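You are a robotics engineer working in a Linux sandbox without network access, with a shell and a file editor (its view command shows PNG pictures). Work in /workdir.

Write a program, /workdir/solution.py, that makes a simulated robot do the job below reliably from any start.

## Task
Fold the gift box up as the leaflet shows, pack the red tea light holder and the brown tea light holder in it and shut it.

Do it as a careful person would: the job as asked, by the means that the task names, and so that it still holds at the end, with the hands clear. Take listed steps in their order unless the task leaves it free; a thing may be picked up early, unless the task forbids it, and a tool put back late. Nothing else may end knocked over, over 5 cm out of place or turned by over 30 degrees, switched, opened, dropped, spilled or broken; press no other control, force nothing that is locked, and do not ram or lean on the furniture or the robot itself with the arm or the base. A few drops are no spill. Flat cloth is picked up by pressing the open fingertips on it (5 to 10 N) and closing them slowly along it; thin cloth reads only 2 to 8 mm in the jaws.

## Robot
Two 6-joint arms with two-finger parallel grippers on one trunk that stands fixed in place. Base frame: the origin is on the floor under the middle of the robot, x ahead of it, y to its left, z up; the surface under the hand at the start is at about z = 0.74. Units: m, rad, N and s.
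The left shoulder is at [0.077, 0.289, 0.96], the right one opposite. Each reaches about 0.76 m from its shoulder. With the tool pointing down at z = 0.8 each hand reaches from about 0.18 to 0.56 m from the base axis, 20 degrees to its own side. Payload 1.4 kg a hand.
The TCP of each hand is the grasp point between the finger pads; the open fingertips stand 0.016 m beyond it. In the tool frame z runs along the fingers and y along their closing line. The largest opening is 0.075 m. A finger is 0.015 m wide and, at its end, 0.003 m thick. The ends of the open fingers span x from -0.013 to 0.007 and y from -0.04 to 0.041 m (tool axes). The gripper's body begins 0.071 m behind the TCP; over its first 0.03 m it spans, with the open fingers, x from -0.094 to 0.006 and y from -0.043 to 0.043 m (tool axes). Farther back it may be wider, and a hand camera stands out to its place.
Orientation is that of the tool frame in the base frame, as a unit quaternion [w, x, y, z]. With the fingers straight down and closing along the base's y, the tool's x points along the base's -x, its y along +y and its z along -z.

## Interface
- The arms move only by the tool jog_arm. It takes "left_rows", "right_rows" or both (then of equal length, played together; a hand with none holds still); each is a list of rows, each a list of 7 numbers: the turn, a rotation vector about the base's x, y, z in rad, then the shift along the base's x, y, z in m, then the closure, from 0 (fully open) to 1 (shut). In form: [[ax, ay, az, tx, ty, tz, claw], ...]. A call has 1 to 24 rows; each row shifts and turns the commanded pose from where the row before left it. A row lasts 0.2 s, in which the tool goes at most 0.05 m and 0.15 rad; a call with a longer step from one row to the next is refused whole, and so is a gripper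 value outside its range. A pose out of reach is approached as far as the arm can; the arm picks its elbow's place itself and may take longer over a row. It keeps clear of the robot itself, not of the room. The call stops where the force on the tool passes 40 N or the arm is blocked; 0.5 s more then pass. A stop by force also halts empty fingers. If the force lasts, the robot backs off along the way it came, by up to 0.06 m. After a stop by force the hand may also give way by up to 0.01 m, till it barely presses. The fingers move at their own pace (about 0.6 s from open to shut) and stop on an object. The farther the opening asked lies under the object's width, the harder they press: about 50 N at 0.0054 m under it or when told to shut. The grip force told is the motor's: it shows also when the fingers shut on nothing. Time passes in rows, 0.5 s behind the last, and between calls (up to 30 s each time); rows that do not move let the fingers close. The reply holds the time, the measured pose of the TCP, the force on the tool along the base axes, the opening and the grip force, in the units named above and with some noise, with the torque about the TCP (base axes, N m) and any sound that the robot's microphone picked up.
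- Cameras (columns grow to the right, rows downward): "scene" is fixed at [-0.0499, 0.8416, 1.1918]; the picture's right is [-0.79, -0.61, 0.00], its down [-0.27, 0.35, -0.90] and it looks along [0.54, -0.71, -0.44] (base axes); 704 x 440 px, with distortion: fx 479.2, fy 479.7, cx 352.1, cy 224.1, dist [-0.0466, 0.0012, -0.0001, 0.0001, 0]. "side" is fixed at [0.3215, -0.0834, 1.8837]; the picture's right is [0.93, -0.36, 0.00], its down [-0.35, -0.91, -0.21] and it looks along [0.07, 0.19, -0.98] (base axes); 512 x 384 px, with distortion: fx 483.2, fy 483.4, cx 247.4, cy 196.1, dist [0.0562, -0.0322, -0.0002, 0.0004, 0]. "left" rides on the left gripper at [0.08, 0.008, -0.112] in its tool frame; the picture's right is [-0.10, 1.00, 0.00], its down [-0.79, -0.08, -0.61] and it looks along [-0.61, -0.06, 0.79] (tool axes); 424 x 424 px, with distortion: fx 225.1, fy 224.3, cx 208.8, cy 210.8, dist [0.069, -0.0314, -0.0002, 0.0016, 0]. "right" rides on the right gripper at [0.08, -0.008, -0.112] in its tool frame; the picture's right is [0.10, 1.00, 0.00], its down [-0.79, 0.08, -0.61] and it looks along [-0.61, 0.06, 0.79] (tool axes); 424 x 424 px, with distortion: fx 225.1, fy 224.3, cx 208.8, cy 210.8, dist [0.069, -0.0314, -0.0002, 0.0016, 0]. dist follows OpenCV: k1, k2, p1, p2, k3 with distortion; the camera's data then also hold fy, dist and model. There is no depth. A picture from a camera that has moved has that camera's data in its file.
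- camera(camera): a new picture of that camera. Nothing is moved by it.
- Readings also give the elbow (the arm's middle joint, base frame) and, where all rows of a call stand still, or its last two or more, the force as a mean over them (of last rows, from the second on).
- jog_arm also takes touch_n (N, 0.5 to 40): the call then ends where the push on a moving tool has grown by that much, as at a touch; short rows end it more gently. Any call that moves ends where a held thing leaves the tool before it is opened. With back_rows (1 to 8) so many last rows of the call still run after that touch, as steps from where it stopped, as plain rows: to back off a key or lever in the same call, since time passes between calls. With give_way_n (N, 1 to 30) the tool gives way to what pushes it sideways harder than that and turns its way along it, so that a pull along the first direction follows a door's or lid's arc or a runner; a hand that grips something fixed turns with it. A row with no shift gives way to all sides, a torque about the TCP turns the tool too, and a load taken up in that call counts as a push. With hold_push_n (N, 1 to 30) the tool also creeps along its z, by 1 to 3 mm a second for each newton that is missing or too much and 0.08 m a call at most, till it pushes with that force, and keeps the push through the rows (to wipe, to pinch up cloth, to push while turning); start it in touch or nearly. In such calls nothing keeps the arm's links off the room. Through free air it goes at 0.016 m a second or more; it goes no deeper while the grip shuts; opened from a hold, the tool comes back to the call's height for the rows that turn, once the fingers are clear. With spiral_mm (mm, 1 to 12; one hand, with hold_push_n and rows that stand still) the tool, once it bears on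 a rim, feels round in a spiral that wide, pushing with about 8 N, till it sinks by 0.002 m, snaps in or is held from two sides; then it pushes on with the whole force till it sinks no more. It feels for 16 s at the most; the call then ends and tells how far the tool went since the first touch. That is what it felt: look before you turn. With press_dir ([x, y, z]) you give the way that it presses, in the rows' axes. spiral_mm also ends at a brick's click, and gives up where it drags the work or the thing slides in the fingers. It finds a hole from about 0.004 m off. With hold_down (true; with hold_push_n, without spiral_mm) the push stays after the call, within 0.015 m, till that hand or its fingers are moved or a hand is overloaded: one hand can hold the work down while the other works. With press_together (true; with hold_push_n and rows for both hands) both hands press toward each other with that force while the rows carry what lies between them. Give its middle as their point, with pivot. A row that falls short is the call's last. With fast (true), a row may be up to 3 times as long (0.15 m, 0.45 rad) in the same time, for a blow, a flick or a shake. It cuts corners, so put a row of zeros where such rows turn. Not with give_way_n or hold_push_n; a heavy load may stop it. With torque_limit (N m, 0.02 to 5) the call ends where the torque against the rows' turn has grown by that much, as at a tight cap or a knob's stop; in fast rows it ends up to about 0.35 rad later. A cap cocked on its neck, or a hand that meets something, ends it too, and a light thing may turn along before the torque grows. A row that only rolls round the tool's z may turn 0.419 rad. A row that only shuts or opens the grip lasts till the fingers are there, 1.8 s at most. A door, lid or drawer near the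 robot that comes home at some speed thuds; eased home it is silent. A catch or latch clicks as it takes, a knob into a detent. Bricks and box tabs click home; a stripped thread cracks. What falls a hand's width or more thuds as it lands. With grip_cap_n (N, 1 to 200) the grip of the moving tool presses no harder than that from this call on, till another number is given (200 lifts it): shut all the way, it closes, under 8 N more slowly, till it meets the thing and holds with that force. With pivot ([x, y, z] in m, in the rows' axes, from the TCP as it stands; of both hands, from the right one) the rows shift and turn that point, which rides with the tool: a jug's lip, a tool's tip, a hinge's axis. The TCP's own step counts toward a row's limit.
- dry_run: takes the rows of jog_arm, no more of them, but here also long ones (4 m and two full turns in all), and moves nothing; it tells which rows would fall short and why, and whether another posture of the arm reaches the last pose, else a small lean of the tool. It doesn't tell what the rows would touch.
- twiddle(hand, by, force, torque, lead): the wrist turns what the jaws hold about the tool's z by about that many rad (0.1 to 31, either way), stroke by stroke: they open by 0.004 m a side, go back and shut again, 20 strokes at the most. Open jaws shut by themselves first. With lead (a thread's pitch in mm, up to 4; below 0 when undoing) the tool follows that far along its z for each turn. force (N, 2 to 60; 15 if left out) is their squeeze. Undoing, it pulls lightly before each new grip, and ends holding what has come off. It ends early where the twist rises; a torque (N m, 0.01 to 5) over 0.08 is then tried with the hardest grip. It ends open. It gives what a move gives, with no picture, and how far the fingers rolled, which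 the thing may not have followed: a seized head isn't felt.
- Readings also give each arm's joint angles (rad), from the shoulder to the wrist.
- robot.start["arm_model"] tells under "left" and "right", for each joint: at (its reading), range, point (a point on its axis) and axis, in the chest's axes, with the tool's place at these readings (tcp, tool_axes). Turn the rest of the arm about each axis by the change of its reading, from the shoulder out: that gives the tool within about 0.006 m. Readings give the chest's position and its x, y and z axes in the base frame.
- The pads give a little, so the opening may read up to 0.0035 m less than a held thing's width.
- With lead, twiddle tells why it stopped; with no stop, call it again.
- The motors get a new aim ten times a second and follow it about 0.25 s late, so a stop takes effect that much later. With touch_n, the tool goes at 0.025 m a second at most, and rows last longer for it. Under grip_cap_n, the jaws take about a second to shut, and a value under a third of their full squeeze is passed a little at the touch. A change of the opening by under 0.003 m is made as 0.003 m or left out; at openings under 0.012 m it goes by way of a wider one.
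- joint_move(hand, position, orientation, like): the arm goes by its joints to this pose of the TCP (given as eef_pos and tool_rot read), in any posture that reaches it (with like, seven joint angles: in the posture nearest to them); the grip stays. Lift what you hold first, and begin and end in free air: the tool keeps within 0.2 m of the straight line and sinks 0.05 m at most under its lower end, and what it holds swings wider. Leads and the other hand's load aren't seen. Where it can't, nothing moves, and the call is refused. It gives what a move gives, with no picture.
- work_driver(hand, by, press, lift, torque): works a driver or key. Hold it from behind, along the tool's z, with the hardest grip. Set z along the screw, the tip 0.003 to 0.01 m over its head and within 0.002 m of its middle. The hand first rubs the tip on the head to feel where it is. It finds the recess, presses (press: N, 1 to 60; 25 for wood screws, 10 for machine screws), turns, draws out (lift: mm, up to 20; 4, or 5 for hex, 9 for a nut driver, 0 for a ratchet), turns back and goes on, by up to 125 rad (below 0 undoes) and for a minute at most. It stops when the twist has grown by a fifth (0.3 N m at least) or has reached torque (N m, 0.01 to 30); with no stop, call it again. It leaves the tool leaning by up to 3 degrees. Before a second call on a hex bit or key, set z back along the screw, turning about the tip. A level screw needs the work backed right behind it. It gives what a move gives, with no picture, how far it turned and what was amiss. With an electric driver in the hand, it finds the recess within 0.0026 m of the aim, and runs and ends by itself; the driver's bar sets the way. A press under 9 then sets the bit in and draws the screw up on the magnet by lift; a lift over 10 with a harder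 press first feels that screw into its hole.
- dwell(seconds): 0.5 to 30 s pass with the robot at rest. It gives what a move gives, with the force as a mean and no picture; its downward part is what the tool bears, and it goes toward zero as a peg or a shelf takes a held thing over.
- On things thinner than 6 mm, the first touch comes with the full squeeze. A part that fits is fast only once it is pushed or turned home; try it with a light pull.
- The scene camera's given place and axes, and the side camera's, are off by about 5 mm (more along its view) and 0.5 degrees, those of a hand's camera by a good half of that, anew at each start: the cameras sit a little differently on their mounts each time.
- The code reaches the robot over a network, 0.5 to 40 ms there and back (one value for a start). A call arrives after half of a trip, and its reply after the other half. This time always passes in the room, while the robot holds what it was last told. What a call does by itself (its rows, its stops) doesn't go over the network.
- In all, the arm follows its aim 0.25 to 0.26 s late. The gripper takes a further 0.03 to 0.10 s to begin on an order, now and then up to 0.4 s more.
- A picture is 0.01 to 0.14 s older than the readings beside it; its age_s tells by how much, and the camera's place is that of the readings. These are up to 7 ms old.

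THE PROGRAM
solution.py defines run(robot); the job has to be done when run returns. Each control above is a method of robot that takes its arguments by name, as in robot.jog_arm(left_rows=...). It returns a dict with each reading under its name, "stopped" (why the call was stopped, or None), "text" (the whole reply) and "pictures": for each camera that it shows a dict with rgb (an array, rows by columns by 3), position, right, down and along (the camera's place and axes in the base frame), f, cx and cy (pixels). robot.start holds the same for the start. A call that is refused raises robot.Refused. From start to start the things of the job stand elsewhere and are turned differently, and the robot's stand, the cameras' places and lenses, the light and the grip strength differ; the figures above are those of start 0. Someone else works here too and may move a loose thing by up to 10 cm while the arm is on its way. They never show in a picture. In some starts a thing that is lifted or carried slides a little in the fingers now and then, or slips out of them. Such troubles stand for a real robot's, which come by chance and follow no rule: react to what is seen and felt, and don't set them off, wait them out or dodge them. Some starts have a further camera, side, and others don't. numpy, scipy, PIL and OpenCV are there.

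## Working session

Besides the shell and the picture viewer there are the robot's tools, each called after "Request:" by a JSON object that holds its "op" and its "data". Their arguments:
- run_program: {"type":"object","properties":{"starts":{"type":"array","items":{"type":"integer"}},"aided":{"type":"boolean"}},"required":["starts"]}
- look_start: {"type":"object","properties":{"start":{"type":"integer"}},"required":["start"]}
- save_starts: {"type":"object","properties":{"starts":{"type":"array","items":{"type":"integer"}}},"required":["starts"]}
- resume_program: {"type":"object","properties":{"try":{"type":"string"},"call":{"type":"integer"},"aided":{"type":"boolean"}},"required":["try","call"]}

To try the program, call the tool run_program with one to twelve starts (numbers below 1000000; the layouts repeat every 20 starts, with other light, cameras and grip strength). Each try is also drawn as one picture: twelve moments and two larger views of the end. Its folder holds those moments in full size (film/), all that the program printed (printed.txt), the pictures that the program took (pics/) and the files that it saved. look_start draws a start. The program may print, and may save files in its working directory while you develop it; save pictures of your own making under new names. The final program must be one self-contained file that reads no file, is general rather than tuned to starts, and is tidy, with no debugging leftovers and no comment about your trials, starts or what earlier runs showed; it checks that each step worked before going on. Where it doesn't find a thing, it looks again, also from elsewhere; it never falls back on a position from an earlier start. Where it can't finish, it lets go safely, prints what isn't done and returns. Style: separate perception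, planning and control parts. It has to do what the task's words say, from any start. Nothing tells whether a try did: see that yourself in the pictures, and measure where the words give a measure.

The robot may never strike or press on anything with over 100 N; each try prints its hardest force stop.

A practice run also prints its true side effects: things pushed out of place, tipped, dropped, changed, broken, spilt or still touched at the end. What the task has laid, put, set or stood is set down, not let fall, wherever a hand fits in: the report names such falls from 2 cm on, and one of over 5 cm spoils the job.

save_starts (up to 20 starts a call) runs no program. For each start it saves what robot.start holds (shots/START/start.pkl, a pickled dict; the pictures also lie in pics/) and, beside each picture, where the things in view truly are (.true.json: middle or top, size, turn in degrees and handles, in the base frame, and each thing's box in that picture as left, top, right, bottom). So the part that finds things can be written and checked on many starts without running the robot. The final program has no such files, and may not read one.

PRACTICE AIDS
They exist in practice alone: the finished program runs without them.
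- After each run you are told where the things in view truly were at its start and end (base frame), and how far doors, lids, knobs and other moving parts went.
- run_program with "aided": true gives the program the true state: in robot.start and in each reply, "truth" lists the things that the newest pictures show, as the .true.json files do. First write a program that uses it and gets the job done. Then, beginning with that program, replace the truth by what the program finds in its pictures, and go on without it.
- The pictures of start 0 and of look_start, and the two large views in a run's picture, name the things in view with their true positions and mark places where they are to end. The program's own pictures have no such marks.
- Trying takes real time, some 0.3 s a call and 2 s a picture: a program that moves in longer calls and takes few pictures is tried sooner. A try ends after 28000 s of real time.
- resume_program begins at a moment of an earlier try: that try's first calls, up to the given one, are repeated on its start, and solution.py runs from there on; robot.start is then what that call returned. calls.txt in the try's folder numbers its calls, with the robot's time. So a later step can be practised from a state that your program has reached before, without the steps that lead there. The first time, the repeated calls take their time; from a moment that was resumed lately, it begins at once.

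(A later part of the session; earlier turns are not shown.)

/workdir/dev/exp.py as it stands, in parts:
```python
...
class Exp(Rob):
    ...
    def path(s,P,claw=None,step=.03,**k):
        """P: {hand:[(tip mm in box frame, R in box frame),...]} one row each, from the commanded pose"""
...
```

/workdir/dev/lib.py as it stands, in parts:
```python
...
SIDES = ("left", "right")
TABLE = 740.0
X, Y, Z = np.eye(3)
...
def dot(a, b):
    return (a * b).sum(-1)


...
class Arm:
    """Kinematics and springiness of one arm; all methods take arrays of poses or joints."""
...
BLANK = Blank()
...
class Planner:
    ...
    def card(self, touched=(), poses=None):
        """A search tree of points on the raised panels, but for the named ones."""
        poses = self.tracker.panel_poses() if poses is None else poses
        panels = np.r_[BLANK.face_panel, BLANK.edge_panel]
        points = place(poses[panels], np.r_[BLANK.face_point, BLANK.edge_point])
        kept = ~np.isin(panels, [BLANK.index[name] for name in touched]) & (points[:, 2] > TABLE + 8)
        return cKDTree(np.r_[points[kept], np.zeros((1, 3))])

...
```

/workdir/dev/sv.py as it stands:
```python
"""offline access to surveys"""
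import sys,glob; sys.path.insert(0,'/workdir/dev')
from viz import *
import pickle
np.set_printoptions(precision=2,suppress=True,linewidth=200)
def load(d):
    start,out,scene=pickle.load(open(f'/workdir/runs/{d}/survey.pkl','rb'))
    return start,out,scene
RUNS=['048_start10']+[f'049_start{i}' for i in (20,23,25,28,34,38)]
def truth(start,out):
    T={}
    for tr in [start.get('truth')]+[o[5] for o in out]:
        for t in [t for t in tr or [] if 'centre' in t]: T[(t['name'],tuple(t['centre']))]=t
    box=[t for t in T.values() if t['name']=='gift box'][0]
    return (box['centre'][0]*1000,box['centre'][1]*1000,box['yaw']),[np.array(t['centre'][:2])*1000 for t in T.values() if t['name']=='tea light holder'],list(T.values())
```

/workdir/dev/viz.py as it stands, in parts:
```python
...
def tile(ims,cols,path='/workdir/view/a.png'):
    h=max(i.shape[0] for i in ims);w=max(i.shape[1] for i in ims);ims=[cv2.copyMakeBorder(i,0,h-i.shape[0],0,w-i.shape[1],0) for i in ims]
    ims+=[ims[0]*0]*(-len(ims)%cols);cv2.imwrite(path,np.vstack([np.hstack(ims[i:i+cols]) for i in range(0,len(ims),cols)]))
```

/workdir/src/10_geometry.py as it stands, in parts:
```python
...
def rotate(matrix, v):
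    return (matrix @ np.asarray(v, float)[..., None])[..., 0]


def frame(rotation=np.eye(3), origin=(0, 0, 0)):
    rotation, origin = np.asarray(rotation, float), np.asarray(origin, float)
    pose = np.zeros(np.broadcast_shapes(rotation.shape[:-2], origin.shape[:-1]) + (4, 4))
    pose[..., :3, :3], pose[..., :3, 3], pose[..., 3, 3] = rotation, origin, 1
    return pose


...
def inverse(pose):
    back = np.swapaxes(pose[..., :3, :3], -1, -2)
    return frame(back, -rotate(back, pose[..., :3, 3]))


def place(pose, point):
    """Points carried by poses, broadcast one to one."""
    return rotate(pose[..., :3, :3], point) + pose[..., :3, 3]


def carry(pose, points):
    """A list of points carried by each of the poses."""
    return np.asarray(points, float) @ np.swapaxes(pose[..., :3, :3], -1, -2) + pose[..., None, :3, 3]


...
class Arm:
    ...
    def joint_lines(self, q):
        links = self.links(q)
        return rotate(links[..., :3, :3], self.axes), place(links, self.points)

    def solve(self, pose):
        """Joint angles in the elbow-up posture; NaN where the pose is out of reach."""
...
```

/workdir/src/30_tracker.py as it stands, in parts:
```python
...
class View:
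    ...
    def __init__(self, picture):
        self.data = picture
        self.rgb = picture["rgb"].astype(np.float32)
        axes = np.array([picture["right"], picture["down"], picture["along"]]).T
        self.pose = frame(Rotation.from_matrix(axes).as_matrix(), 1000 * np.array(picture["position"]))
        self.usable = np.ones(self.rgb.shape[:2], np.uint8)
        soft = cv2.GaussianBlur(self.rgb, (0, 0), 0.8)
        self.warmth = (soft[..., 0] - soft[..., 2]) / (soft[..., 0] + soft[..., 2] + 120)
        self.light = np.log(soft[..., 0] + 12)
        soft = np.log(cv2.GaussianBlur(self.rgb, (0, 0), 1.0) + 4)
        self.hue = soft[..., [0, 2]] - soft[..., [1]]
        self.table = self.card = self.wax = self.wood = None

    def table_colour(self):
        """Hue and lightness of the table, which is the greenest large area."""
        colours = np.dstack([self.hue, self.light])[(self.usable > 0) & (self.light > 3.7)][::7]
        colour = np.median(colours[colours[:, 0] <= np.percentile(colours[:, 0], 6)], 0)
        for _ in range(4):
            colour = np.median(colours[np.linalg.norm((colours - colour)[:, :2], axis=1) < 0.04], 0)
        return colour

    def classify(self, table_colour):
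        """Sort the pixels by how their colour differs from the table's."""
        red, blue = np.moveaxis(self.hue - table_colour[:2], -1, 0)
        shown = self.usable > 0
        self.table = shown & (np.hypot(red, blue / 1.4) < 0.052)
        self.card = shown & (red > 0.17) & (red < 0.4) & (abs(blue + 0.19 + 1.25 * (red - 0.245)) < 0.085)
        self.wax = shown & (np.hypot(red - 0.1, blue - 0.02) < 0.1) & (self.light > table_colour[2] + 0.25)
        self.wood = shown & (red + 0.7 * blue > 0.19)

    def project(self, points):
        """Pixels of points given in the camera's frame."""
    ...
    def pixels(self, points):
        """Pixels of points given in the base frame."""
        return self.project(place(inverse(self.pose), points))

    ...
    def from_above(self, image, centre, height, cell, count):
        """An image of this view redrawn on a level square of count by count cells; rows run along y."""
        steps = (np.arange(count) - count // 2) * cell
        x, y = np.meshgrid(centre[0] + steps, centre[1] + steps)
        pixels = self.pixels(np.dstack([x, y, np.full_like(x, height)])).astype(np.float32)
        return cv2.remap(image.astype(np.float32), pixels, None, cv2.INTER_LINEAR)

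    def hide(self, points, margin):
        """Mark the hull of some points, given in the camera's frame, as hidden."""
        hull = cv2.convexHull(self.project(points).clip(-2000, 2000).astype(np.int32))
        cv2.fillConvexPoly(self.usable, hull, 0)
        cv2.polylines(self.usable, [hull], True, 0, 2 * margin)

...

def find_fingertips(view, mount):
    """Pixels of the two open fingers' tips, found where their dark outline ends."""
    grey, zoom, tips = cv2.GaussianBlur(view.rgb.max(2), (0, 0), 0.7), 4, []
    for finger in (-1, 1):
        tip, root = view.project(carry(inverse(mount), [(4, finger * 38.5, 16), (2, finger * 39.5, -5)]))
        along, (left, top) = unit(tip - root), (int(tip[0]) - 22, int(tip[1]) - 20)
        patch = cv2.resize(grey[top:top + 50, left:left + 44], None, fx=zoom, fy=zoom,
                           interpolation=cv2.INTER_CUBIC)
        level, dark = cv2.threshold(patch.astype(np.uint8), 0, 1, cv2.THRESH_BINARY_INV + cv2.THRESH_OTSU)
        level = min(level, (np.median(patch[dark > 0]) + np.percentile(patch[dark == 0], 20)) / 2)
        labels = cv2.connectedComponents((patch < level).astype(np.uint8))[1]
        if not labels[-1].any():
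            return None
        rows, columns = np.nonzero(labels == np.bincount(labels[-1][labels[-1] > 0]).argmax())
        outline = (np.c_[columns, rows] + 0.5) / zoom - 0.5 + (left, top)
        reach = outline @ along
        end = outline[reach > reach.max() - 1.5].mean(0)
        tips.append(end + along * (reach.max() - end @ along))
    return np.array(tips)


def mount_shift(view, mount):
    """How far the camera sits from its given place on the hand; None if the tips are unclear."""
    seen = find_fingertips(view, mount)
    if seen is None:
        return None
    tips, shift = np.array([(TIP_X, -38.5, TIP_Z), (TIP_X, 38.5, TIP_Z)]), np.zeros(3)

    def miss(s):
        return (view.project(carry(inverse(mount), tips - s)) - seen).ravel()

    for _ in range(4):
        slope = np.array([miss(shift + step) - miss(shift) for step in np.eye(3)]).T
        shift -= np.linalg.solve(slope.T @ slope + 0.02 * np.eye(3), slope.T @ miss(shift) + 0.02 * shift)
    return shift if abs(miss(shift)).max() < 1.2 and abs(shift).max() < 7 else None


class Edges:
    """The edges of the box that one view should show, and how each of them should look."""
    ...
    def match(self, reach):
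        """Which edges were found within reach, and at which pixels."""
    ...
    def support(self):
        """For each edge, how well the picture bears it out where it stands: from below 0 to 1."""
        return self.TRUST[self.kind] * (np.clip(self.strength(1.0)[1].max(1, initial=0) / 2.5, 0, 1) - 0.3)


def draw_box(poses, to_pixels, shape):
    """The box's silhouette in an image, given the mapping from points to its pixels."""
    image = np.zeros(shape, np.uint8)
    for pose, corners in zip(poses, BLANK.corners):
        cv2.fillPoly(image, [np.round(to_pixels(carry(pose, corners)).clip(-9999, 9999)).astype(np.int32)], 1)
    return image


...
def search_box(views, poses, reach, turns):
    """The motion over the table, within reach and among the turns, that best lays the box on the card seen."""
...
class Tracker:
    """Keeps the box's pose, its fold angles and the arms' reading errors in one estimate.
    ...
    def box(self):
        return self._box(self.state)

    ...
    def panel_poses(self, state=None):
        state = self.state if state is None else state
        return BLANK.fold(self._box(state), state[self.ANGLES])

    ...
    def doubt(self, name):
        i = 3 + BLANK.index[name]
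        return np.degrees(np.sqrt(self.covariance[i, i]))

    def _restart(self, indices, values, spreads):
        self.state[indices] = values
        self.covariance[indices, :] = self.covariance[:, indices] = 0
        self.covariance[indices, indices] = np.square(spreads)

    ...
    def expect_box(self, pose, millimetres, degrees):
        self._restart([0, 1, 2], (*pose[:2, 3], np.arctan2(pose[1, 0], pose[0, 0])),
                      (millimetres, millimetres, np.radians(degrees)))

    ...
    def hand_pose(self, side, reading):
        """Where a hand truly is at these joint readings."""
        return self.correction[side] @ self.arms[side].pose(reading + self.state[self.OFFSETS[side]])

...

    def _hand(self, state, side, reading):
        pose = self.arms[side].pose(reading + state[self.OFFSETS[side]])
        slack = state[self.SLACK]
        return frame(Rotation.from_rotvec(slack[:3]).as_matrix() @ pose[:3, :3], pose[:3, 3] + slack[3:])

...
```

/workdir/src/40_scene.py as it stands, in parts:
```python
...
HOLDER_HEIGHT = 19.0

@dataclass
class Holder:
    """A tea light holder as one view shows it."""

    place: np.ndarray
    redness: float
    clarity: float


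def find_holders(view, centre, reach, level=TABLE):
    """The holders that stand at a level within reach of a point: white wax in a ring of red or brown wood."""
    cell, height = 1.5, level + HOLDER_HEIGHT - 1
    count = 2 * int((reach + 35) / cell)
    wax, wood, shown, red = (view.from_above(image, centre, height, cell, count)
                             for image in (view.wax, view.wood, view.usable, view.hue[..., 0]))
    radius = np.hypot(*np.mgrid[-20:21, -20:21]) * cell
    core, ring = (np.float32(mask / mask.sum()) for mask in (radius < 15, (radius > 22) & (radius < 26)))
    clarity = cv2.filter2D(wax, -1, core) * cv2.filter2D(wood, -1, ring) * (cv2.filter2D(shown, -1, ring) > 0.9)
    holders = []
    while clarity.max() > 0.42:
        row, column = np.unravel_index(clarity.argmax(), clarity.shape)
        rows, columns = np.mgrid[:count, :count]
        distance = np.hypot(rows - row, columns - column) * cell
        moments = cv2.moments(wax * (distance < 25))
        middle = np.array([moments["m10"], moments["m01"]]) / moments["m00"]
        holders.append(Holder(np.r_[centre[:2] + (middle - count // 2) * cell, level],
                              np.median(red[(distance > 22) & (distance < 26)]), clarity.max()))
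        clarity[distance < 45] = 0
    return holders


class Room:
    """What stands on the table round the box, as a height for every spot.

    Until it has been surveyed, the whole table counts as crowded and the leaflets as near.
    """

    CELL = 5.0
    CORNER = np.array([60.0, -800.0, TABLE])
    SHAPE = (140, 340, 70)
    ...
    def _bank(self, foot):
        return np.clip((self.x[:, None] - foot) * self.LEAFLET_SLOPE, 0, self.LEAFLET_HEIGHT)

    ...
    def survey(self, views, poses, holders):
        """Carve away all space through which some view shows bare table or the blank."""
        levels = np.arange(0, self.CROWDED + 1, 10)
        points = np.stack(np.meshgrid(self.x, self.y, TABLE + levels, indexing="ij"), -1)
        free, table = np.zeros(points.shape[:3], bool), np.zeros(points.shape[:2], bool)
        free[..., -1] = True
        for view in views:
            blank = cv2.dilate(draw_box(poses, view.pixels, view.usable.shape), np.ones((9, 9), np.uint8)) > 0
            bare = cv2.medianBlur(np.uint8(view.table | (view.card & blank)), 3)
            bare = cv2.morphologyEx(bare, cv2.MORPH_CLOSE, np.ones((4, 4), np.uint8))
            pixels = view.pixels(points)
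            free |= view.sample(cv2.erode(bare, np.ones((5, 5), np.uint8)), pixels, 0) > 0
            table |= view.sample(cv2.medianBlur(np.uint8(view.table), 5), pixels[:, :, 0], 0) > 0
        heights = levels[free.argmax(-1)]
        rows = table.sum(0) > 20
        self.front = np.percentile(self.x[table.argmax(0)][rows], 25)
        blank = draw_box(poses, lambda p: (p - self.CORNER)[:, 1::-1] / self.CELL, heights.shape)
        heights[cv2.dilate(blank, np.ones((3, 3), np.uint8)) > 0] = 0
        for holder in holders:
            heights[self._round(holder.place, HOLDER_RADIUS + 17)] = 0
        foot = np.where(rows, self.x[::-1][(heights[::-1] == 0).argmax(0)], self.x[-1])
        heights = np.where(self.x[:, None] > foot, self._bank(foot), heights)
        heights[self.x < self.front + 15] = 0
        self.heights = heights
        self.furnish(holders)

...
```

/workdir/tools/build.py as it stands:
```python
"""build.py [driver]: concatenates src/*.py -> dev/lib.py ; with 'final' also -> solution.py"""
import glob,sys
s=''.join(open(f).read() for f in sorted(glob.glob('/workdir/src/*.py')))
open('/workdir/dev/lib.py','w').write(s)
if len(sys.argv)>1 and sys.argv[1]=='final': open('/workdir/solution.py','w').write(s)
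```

View /workdir/view/a.png

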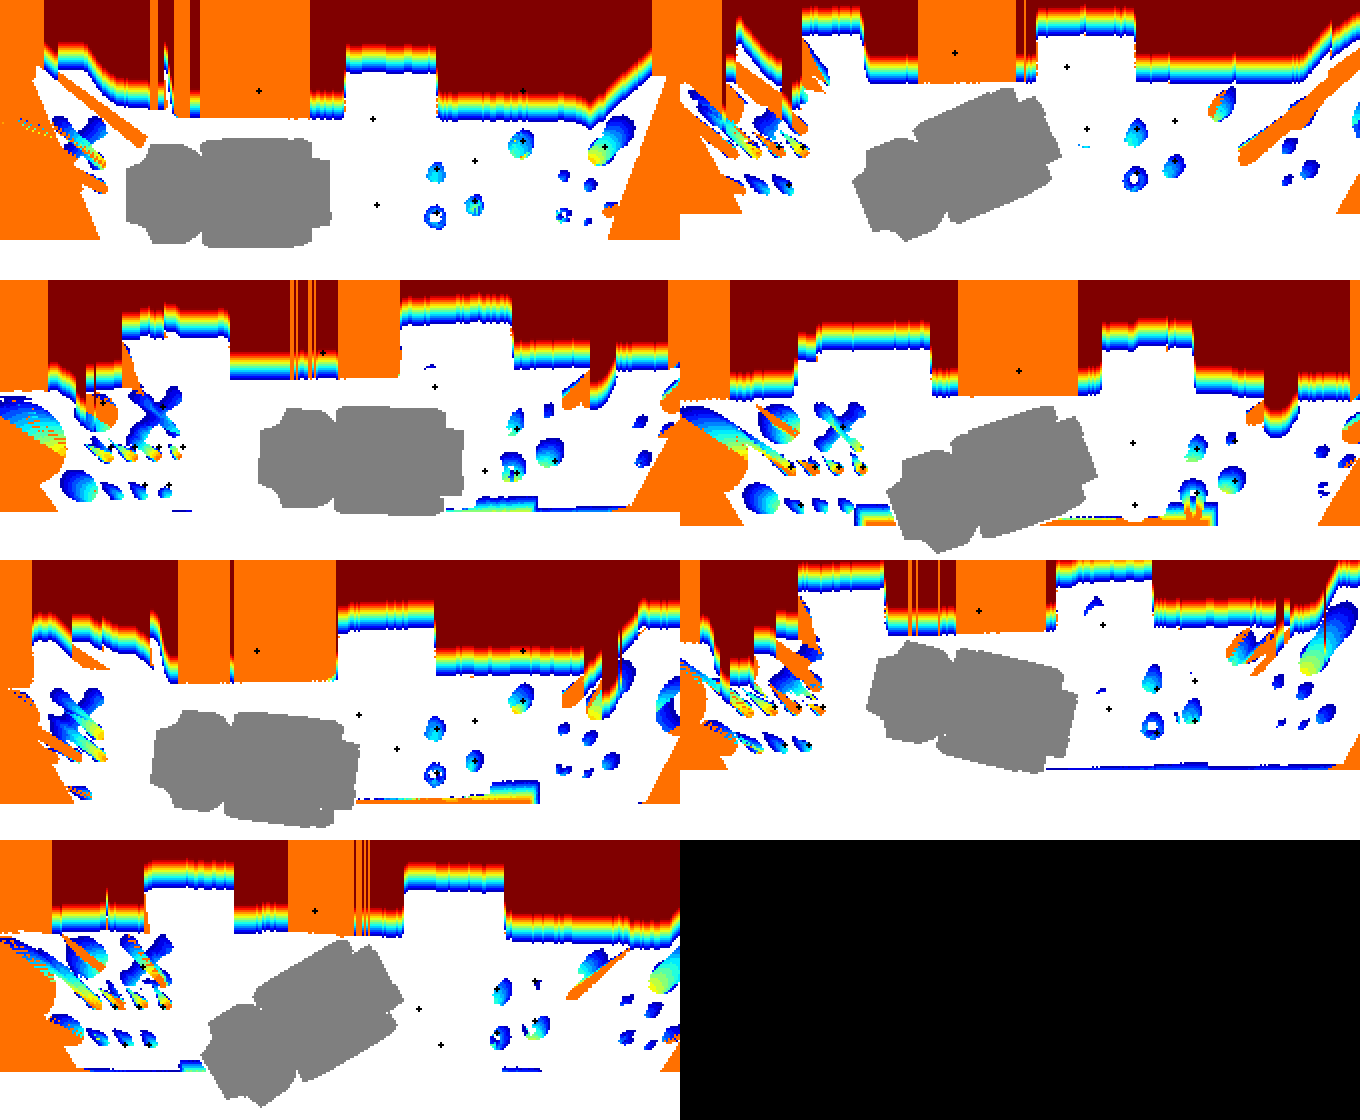

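```bash
cd /workdir && python3 - <<'E'
s=open('src/30_tracker.py').read()
# ---- hand views carry their own setting
a=s.index("    def hide(self, points, margin):");b=s.index("def find_fingertips")
s=s[:a].rstrip()+'''


class HandView(View):
    """A picture from a hand's camera, with the arm's joint readings and the camera's place on the hand."""

    def __init__(self, picture, side, reading, hand):
        super().__init__(picture)
        self.side, self.reading, self.mount = side, reading, inverse(hand) @ self.pose

    def _hide(self, corners):
        hull = cv2.convexHull(self.project(carry(inverse(self.mount), corners)).clip(-2000, 2000).astype(np.int32))
        cv2.fillConvexPoly(self.usable, hull, 0)
        cv2.polylines(self.usable, [hull], True, 0, 10)

    def hide_own_hand(self, opening):
        for finger in (-1, 1):
            corners = [(7, 0, 16), (7, 3, 16), (-5, 0, 16), (7, 11, -20), (7, 33, -60), (7, 0, -60),
                       (-40, 0, -20), (-40, 11, -20), (-90, 0, -56), (-90, 30, -56)]
            self._hide((corners + Y * opening / 2) * [1, finger, 1])
        self._hide([(x, y, z) for x in (8, -95) for y in (-50, 50) for z in (-61, -85)])
        self.usable[int(self.project(place(inverse(self.mount), (8, 0, -75)))[1]):] = 0

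    def hide_spheres(self, centres, radii):
        for centre, radius in zip(carry(inverse(self.pose), centres), radii):
            if centre[2] > radius and np.hypot(*centre[:2]) < 1.6 * centre[2]:
                size = self.data["f"] * (radius + 8) * np.linalg.norm(centre) / centre[2] ** 2
                cv2.circle(self.usable, tuple(int(c) for c in self.project(centre)), int(size), 0, -1)


'''+s[b:]
s=s.replace("def find_fingertips(view, mount):","def find_fingertips(view):").replace("view.project(carry(inverse(mount), [(4, finger","view.project(carry(inverse(view.mount), [(4, finger")
s=s.replace("def mount_shift(view, mount):","def mount_shift(view):").replace("find_fingertips(view, mount)","find_fingertips(view)").replace("carry(inverse(mount), tips - s)","carry(inverse(view.mount), tips - s)")
a=s.index("    def _hand(self, state, side, reading):")
s=s[:a]+'''    def camera_pose(self, view):
        return self.hand_pose(view.side, view.reading) @ view.mount

    def _place_camera(self, state, view):
        """Give a view the pose that a state implies; returns the hand's pose."""
        pose, slack = self.arms[view.side].pose(view.reading + state[self.OFFSETS[view.side]]), state[self.SLACK]
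        hand = frame(Rotation.from_rotvec(slack[:3]).as_matrix() @ pose[:3, :3], pose[:3, 3] + slack[3:])
        view.pose = hand @ view.mount
        return hand

    def _linearise(self, state, edges, targets):
        """Misses of the matched edges in pixels, and their slopes along the state."""
        view, poses, offsets = edges.view, self.panel_poses(state), self.OFFSETS[edges.view.side]
        hand = self._place_camera(state, view)
        points = place(poses[edges.panel], edges.flat_point)
        pixel = view.pixels(points)
        pull = np.stack([dot(view.pixels(points + step) - pixel, edges.direction) for step in np.eye(3)], 1)
        moment = np.cross(points, pull)

        def turning(axes, through):
            return moment @ axes.T - pull @ np.cross(axes, through).T

        slopes = np.zeros((len(points), len(state)))
        slopes[:, :2], slopes[:, 2:3] = pull[:, :2], turning(Z[None], poses[0, :3, 3])
        slopes[:, self.ANGLES] = BLANK.moved_by[edges.panel] * turning(
            rotate(poses[:, :3, :3], BLANK.axis), place(poses, BLANK.origin))
        slopes[:, offsets] = -turning(*self.arms[view.side].joint_lines(view.reading + state[offsets]))
        slopes[:, self.SLACK] = -np.c_[turning(np.eye(3), hand[:3, 3]), pull]
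        return dot(pixel - targets, edges.direction), slopes

    def _pull(self, state, edges, targets, weight, scale, prior):
        """Draw the edges to their targets, discounting misses beyond a scale; returns state and information."""
        for _ in range(4):
            miss, slopes = self._linearise(state, edges, targets)
            weighted = slopes.T * weight / (1 + (miss / scale) ** 2)
            information = prior + weighted @ slopes
            state = state - np.linalg.solve(information, weighted @ miss + prior @ (state - self.state))
        self._place_camera(state, edges.view)
        return state, information

    def _settle(self, state, reaches, view, prior, trust):
        self._place_camera(state, view)
        for reach in reaches:
            edges = Edges(view, self.panel_poses(state))
            found, targets = edges.match(reach)
            weight = found * edges.TRUST[edges.kind] * trust[edges.panel] / self.PIXEL_NOISE ** 2
            if reach > 8:
                weight *= np.where(edges.kind == edges.OUTLINE, 1, 0.1)
            state, information = self._pull(state, edges, targets, weight, max(0.7, reach / 4), prior)
        return state, information

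    def _scan(self, state, view, i):
        """The angle of panel i that the picture bears out best."""
        expected, spread = self.state[3 + i], np.sqrt(self.covariance[3 + i, 3 + i])
        trials = expected + np.arange(-2.5 * spread, 2.5 * spread, np.radians(1.5))
        trial, merits = state.copy(), []
        for trial[3 + i] in trials:
            edges = Edges(view, self.panel_poses(trial), BLANK.moved_by[BLANK.edge_panel, i])
            merits.append(edges.support().sum() - 0.7 * ((trial[3 + i] - expected) / spread) ** 2)
        return trials[np.argmax(merits)]

    def _searched(self, reach, view, prior):
        """The likeliest state in which the box covers the card that the view shows."""
        poses = self.panel_poses()
        self._place_camera(self.state, view)
        for share in (1, 0.4, 0.15):
            poses = search_box([view], poses, share * reach, np.linspace(-1, 1, 13) * share * reach / 4) @ poses
        edges = Edges(view, poses)
        return self._pull(self.state, edges, edges.pixel, 1 / self.PIXEL_NOISE ** 2, np.inf, prior)[0]

    def _fit(self, state, reaches, view, prior):
        """One attempt from a first guess: its quality, state and information."""
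        vague = [i for i, name in enumerate(BLANK.names) if self.doubt(name) > 4]
        state, _ = self._settle(state, reaches, view, prior, 1 - 0.95 * BLANK.moved_by[:, vague].any(1))
        for i in vague:
            state[3 + i] = self._scan(state, view, i)
        state, information = self._settle(state, (5, 3, 2.5), view, prior, np.ones(len(BLANK.names)))
        edges = Edges(view, self.panel_poses(state))
        outline = edges.match(2.0)[0][edges.kind == edges.OUTLINE]
        return outline.sum() / (len(outline) + 10), state, information

    def observe(self, view, search=0.0):
        """Fit the estimate to a hand camera's view, if need be searching so far round for the box.

        Tells whether most of the outline is found where the fit puts it; a poor fit is not taken over.
        """
        self._restart(np.arange(30, 36), 0, self.SLACK_SPREAD)
        side, prior, fits = view.side, np.linalg.inv(self.covariance), []
        first = self._searched(search, view, prior) if search else self.state
        for reaches in ((10, 6), (28, 20, 12, 7)):
            fits.append(self._fit(first, reaches, view, prior))
            if fits[-1][0] > 0.8:
                break
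        self.quality, state, information = max(fits, key=lambda fit: fit[0])
        if self.quality > self.GOOD_FIT:
            self.state, self.covariance = state, np.linalg.inv(information)
            self.correction[side] = self._place_camera(state, view) @ inverse(
                self.arms[side].pose(view.reading + state[self.OFFSETS[side]]))
        view.pose = self.camera_pose(view)
        return self.quality > self.GOOD_FIT

    def doubt_after(self, view, names):
        """The greatest doubt about the named angles that a view from these joint readings would leave."""
        self._place_camera(self.state, view)
        edges = Edges(view, self.panel_poses())
        slopes = self._linearise(self.state, edges, edges.pixel)[1]
        weight = edges.TRUST[edges.kind] ** 3 / self.PIXEL_NOISE ** 2
        covariance = self.covariance + np.diag(np.r_[np.zeros(30), self.SLACK_SPREAD ** 2])
        variances = np.diag(np.linalg.inv(np.linalg.inv(covariance) + slopes.T * weight @ slopes))
        return np.degrees(np.sqrt(variances[[3 + BLANK.index[name] for name in names]])).max(initial=0)
'''
s=s.replace("        self.wood = shown & (red + 0.7 * blue > 0.19)","        self.wood = shown & ~self.card & (red + 0.5 * blue > 0.14) & ~self.wax")
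open('src/30_tracker.py','w').write(s)

s=open('src/40_scene.py').read()
a=s.index("@dataclass");b=s.index("class Room")
s=s[:a]+'''@dataclass
class Holder:
    """A tea light holder as one view shows it; `foot` is the middle of its underside."""

    colour: str
    foot: np.ndarray
    clarity: float


def find_holders(view, centre, reach):
    """The holders within reach of a point, at its level: white wax in a ring of red or brown wood."""
    cell, height = 1.5, centre[2] + HOLDER_HEIGHT - 1
    count = 2 * int((reach + 45) / cell)
    wax, wood, ground, shown, red = (view.from_above(image, centre, height, cell, count) for image in
                                     (view.wax, view.wood, view.table | view.card, view.usable, view.redness))
    radius = np.hypot(*np.mgrid[-30:31, -30:31]) * cell

    def share(image, inner, outer):
        band = (radius >= inner) & (radius < outer)
        return cv2.filter2D(image, -1, np.float32(band / band.sum()))

    clarity = share(wax, 0, 15) * share(wood, 22, 26) * (share(shown, 19, 24) > 0.93) * (share(ground, 35, 45) > 0.3)
    holders, (rows, columns) = [], np.ogrid[:count, :count]
    while clarity.max() > 0.5:
        row, column = np.unravel_index(clarity.argmax(), clarity.shape)
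        distance = np.hypot(rows - row, columns - column) * cell
        moments = cv2.moments(wax * (distance < 25))
        middle = np.array([moments["m10"], moments["m01"]]) / moments["m00"]
        colour = "red" if np.percentile(red[(distance > 22) & (distance < 26)], 70) > 0.55 else "brown"
        holders.append(Holder(colour, centre + np.r_[(middle - count // 2) * cell, 0], clarity.max()))
        clarity[distance < 45] = 0
    return holders


'''+s[b:]
s=s.replace('''        rows = table.sum(0) > 20
        self.front = np.percentile(self.x[table.argmax(0)][rows], 25)
''','''        self.front = np.percentile(self.x[table.argmax(0)][table.sum(0) > 20], 25)
''')
s=s.replace('''        foot = np.where(rows, self.x[::-1][(heights[::-1] == 0).argmax(0)], self.x[-1])
        heights = np.where(self.x[:, None] > foot, self._bank(foot), heights)
        heights[self.x < self.front + 15] = 0
''','''        first, foot = self.x[(heights == 0).argmax(0)], self.x[::-1][(heights[::-1] == 0).argmax(0)]
        heights = np.where(self.x[:, None] > foot, self._bank(foot), heights)
        heights[self.x[:, None] < np.clip(first, self.front + 20, self.front + 60)] = 0
''')
s=s.replace("holder.place","holder.foot")
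open('src/40_scene.py','w').write(s)
s=open('src/30_tracker.py').read()
s=s.replace("self.table = self.card = self.wax = self.wood = None","self.redness = self.table = self.card = self.wax = self.wood = None").replace("        shown = self.usable > 0\n","        self.redness, shown = red, self.usable > 0\n")
open('src/30_tracker.py','w').write(s)
E
python3 tools/build.py
cat >> dev/sv.py <<'E'
def shots_of(out,T):
    shots=[]
    for side,pic,us,rd,m,_ in out:
        v=HandView(pic,side,rd,np.eye(4));v.mount=m;v.usable=us;v.pose=T.camera_pose(v);shots.append(v)
    for side in SIDES:
        vs=[s for s in shots if s.side==side];c=np.median([v.table_colour() for v in vs],0)
        for v in vs:v.classify(c)
    return shots
E
cat > /tmp/c.py <<'E'
import sys; sys.path.insert(0,'/workdir/dev')
from sv import *
import time
ims=[]
for d in RUNS:
    start,out,scene=load(d);box,hold,things=truth(start,out)
    arms={s:Arm(start['arm_model'][s],start['chest position']) for s in SIDES};T=Tracker(arms)
    shots=shots_of(out,T)
    T.expect_box(frame(origin=(340,100,0)),40,8)
    M=search_box(shots,T.panel_poses(),300,np.arange(-180,180,6.))@T.box
    T.expect_box(M,30,6)
    o=f'{d} true {box} coarse {T.state[:2].round()} {np.degrees(T.state[2]):.0f} q '
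    for s in sorted(shots,key=lambda s:-s.card.sum()):
        if s.card.sum()>4000: T.observe(s,search=70);o+=f'{s.side[0]}{T.quality:.2f} '
    o+=f'-> {T.state[:2].round()} {np.degrees(T.state[2]):.1f} +-{np.sqrt(np.diag(T.covariance)[:2]).round()}'
    print(o)
    for v in shots: v.pose=T.camera_pose(v)
    H=[]
    for v in shots:
        for h in find_holders(v,np.array([400,0,TABLE]),400):
            k=min(hold,key=lambda a:np.linalg.norm(a-h.foot[:2]));H.append(f'{v.side[0]}:{h.colour[0]}{(h.foot[:2]-k).round().astype(int).tolist()}{h.clarity:.1f}')
    print('  ',*H)
    R=Room();R.survey(shots,T.panel_poses(),[Holder('',np.r_[h,TABLE],0) for h in hold])
    im=cv2.applyColorMap(np.uint8(np.clip(R.heights*1.3,0,255)),cv2.COLORMAP_JET);im[R.heights==0]=255
    im[draw_box(T.panel_poses(), lambda p: (p - R.CORNER)[:, 1::-1] / R.CELL, R.heights.shape)>0]//=2
    ims.append(im[::-1,::-1])
tile(ims,3)
E
python3 /tmp/c.py
```

```text
048_start10 true (280.0, 261.0, 2.0) coarse [284. 268.] 0 q l0.74 l0.94 l0.67 l0.94 r0.90 r0.88 -> [274. 258.] 0.6 +-[2. 3.]
   r:r[-4, -3]1.0 r:b[-11, -3]0.8 r:b[-19, -1]0.6 l:r[-11, -2]1.0 l:b[-11, -5]0.9 l:b[-18, 4]0.5
049_start20 true (386.0, 145.0, 23.0) coarse [404. 152.] 24 q l0.92 l0.93 l0.94 l0.84 r0.91 r0.94 r0.91 r0.81 -> [369. 144.] 23.1 +-[2. 3.]
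   r:r[-24, 5]1.0 r:b[-27, 6]0.7 r:r[-17, 6]1.0 r:b[-20, 6]0.8 r:r[-17, 2]1.0 l:r[-15, -1]1.0 l:b[-15, -1]0.8
049_start23 true (308.0, -83.0, -3.0) coarse [ 304. -108.] -6 q r0.93 l0.96 r0.94 l0.95 r0.92 r0.79 l0.92 l0.83 -> [305. -75.] -1.6 +-[2. 2.]
   r:r[1, 16]0.7 r:r[9, 15]1.0 r:b[6, 10]0.9 l:r[8, 5]1.0
049_start25 true (285.0, 52.0, 20.0) coarse [276.  48.] 18 q l0.80 l0.93 r0.72 l0.70 r0.91 r0.91 l0.33 r0.88 -> [278.  54.] 19.6 +-[3. 3.]
   r:r[-6, 5]1.0 r:b[-6, 6]0.9 r:b[-5, 8]1.0 r:b[-7, 5]1.0 r:b[-7, 5]0.8 l:b[-1, -2]0.9
049_start28 true (250.0, 188.0, -7.0) coarse [264. 200.] -6 q l0.77 l0.92 l0.92 l0.66 r0.67 r0.00 -> [233. 192.] -5.8 +-[3. 4.]
   r:r[-9, 8]1.0 r:b[-14, 8]0.8 r:b[-11, 7]1.0 r:b[-10, -1]0.9 r:r[-9, -2]1.0 l:r[-7, -3]1.0 l:b[-10, 0]0.9 l:b[-8, 1]1.0 l:b[-13, 8]0.8
049_start34 true (378.0, 92.0, -14.0) coarse [364.  80.] -18 q l0.93 l0.95 l0.95 r0.89 r0.93 l0.95 r0.91 r0.88 -> [380. 101.] -12.2 +-[2. 3.]
   r:b[6, 11]0.8 r:r[4, 20]1.0 r:b[9, 14]1.0 r:r[10, 13]1.0 r:b[13, 10]1.0 r:b[10, 12]0.8 l:b[12, 3]0.8 l:r[17, 7]1.0
049_start38 true (334.0, 97.0, 33.0) coarse [336. 108.] 36 q l0.89 l0.92 l0.75 r0.82 r0.91 l0.88 r0.88 r0.90 -> [330.  87.] 30.9 +-[2. 3.]
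   r:r[-8, -3]1.0 r:b[-9, 0]1.0 r:r[-8, -4]1.0 r:r[-7, -8]1.0 r:r[-10, -7]1.0 r:b[-11, -3]0.9 l:r[-11, -18]1.0 l:b[-13, -19]1.0
```

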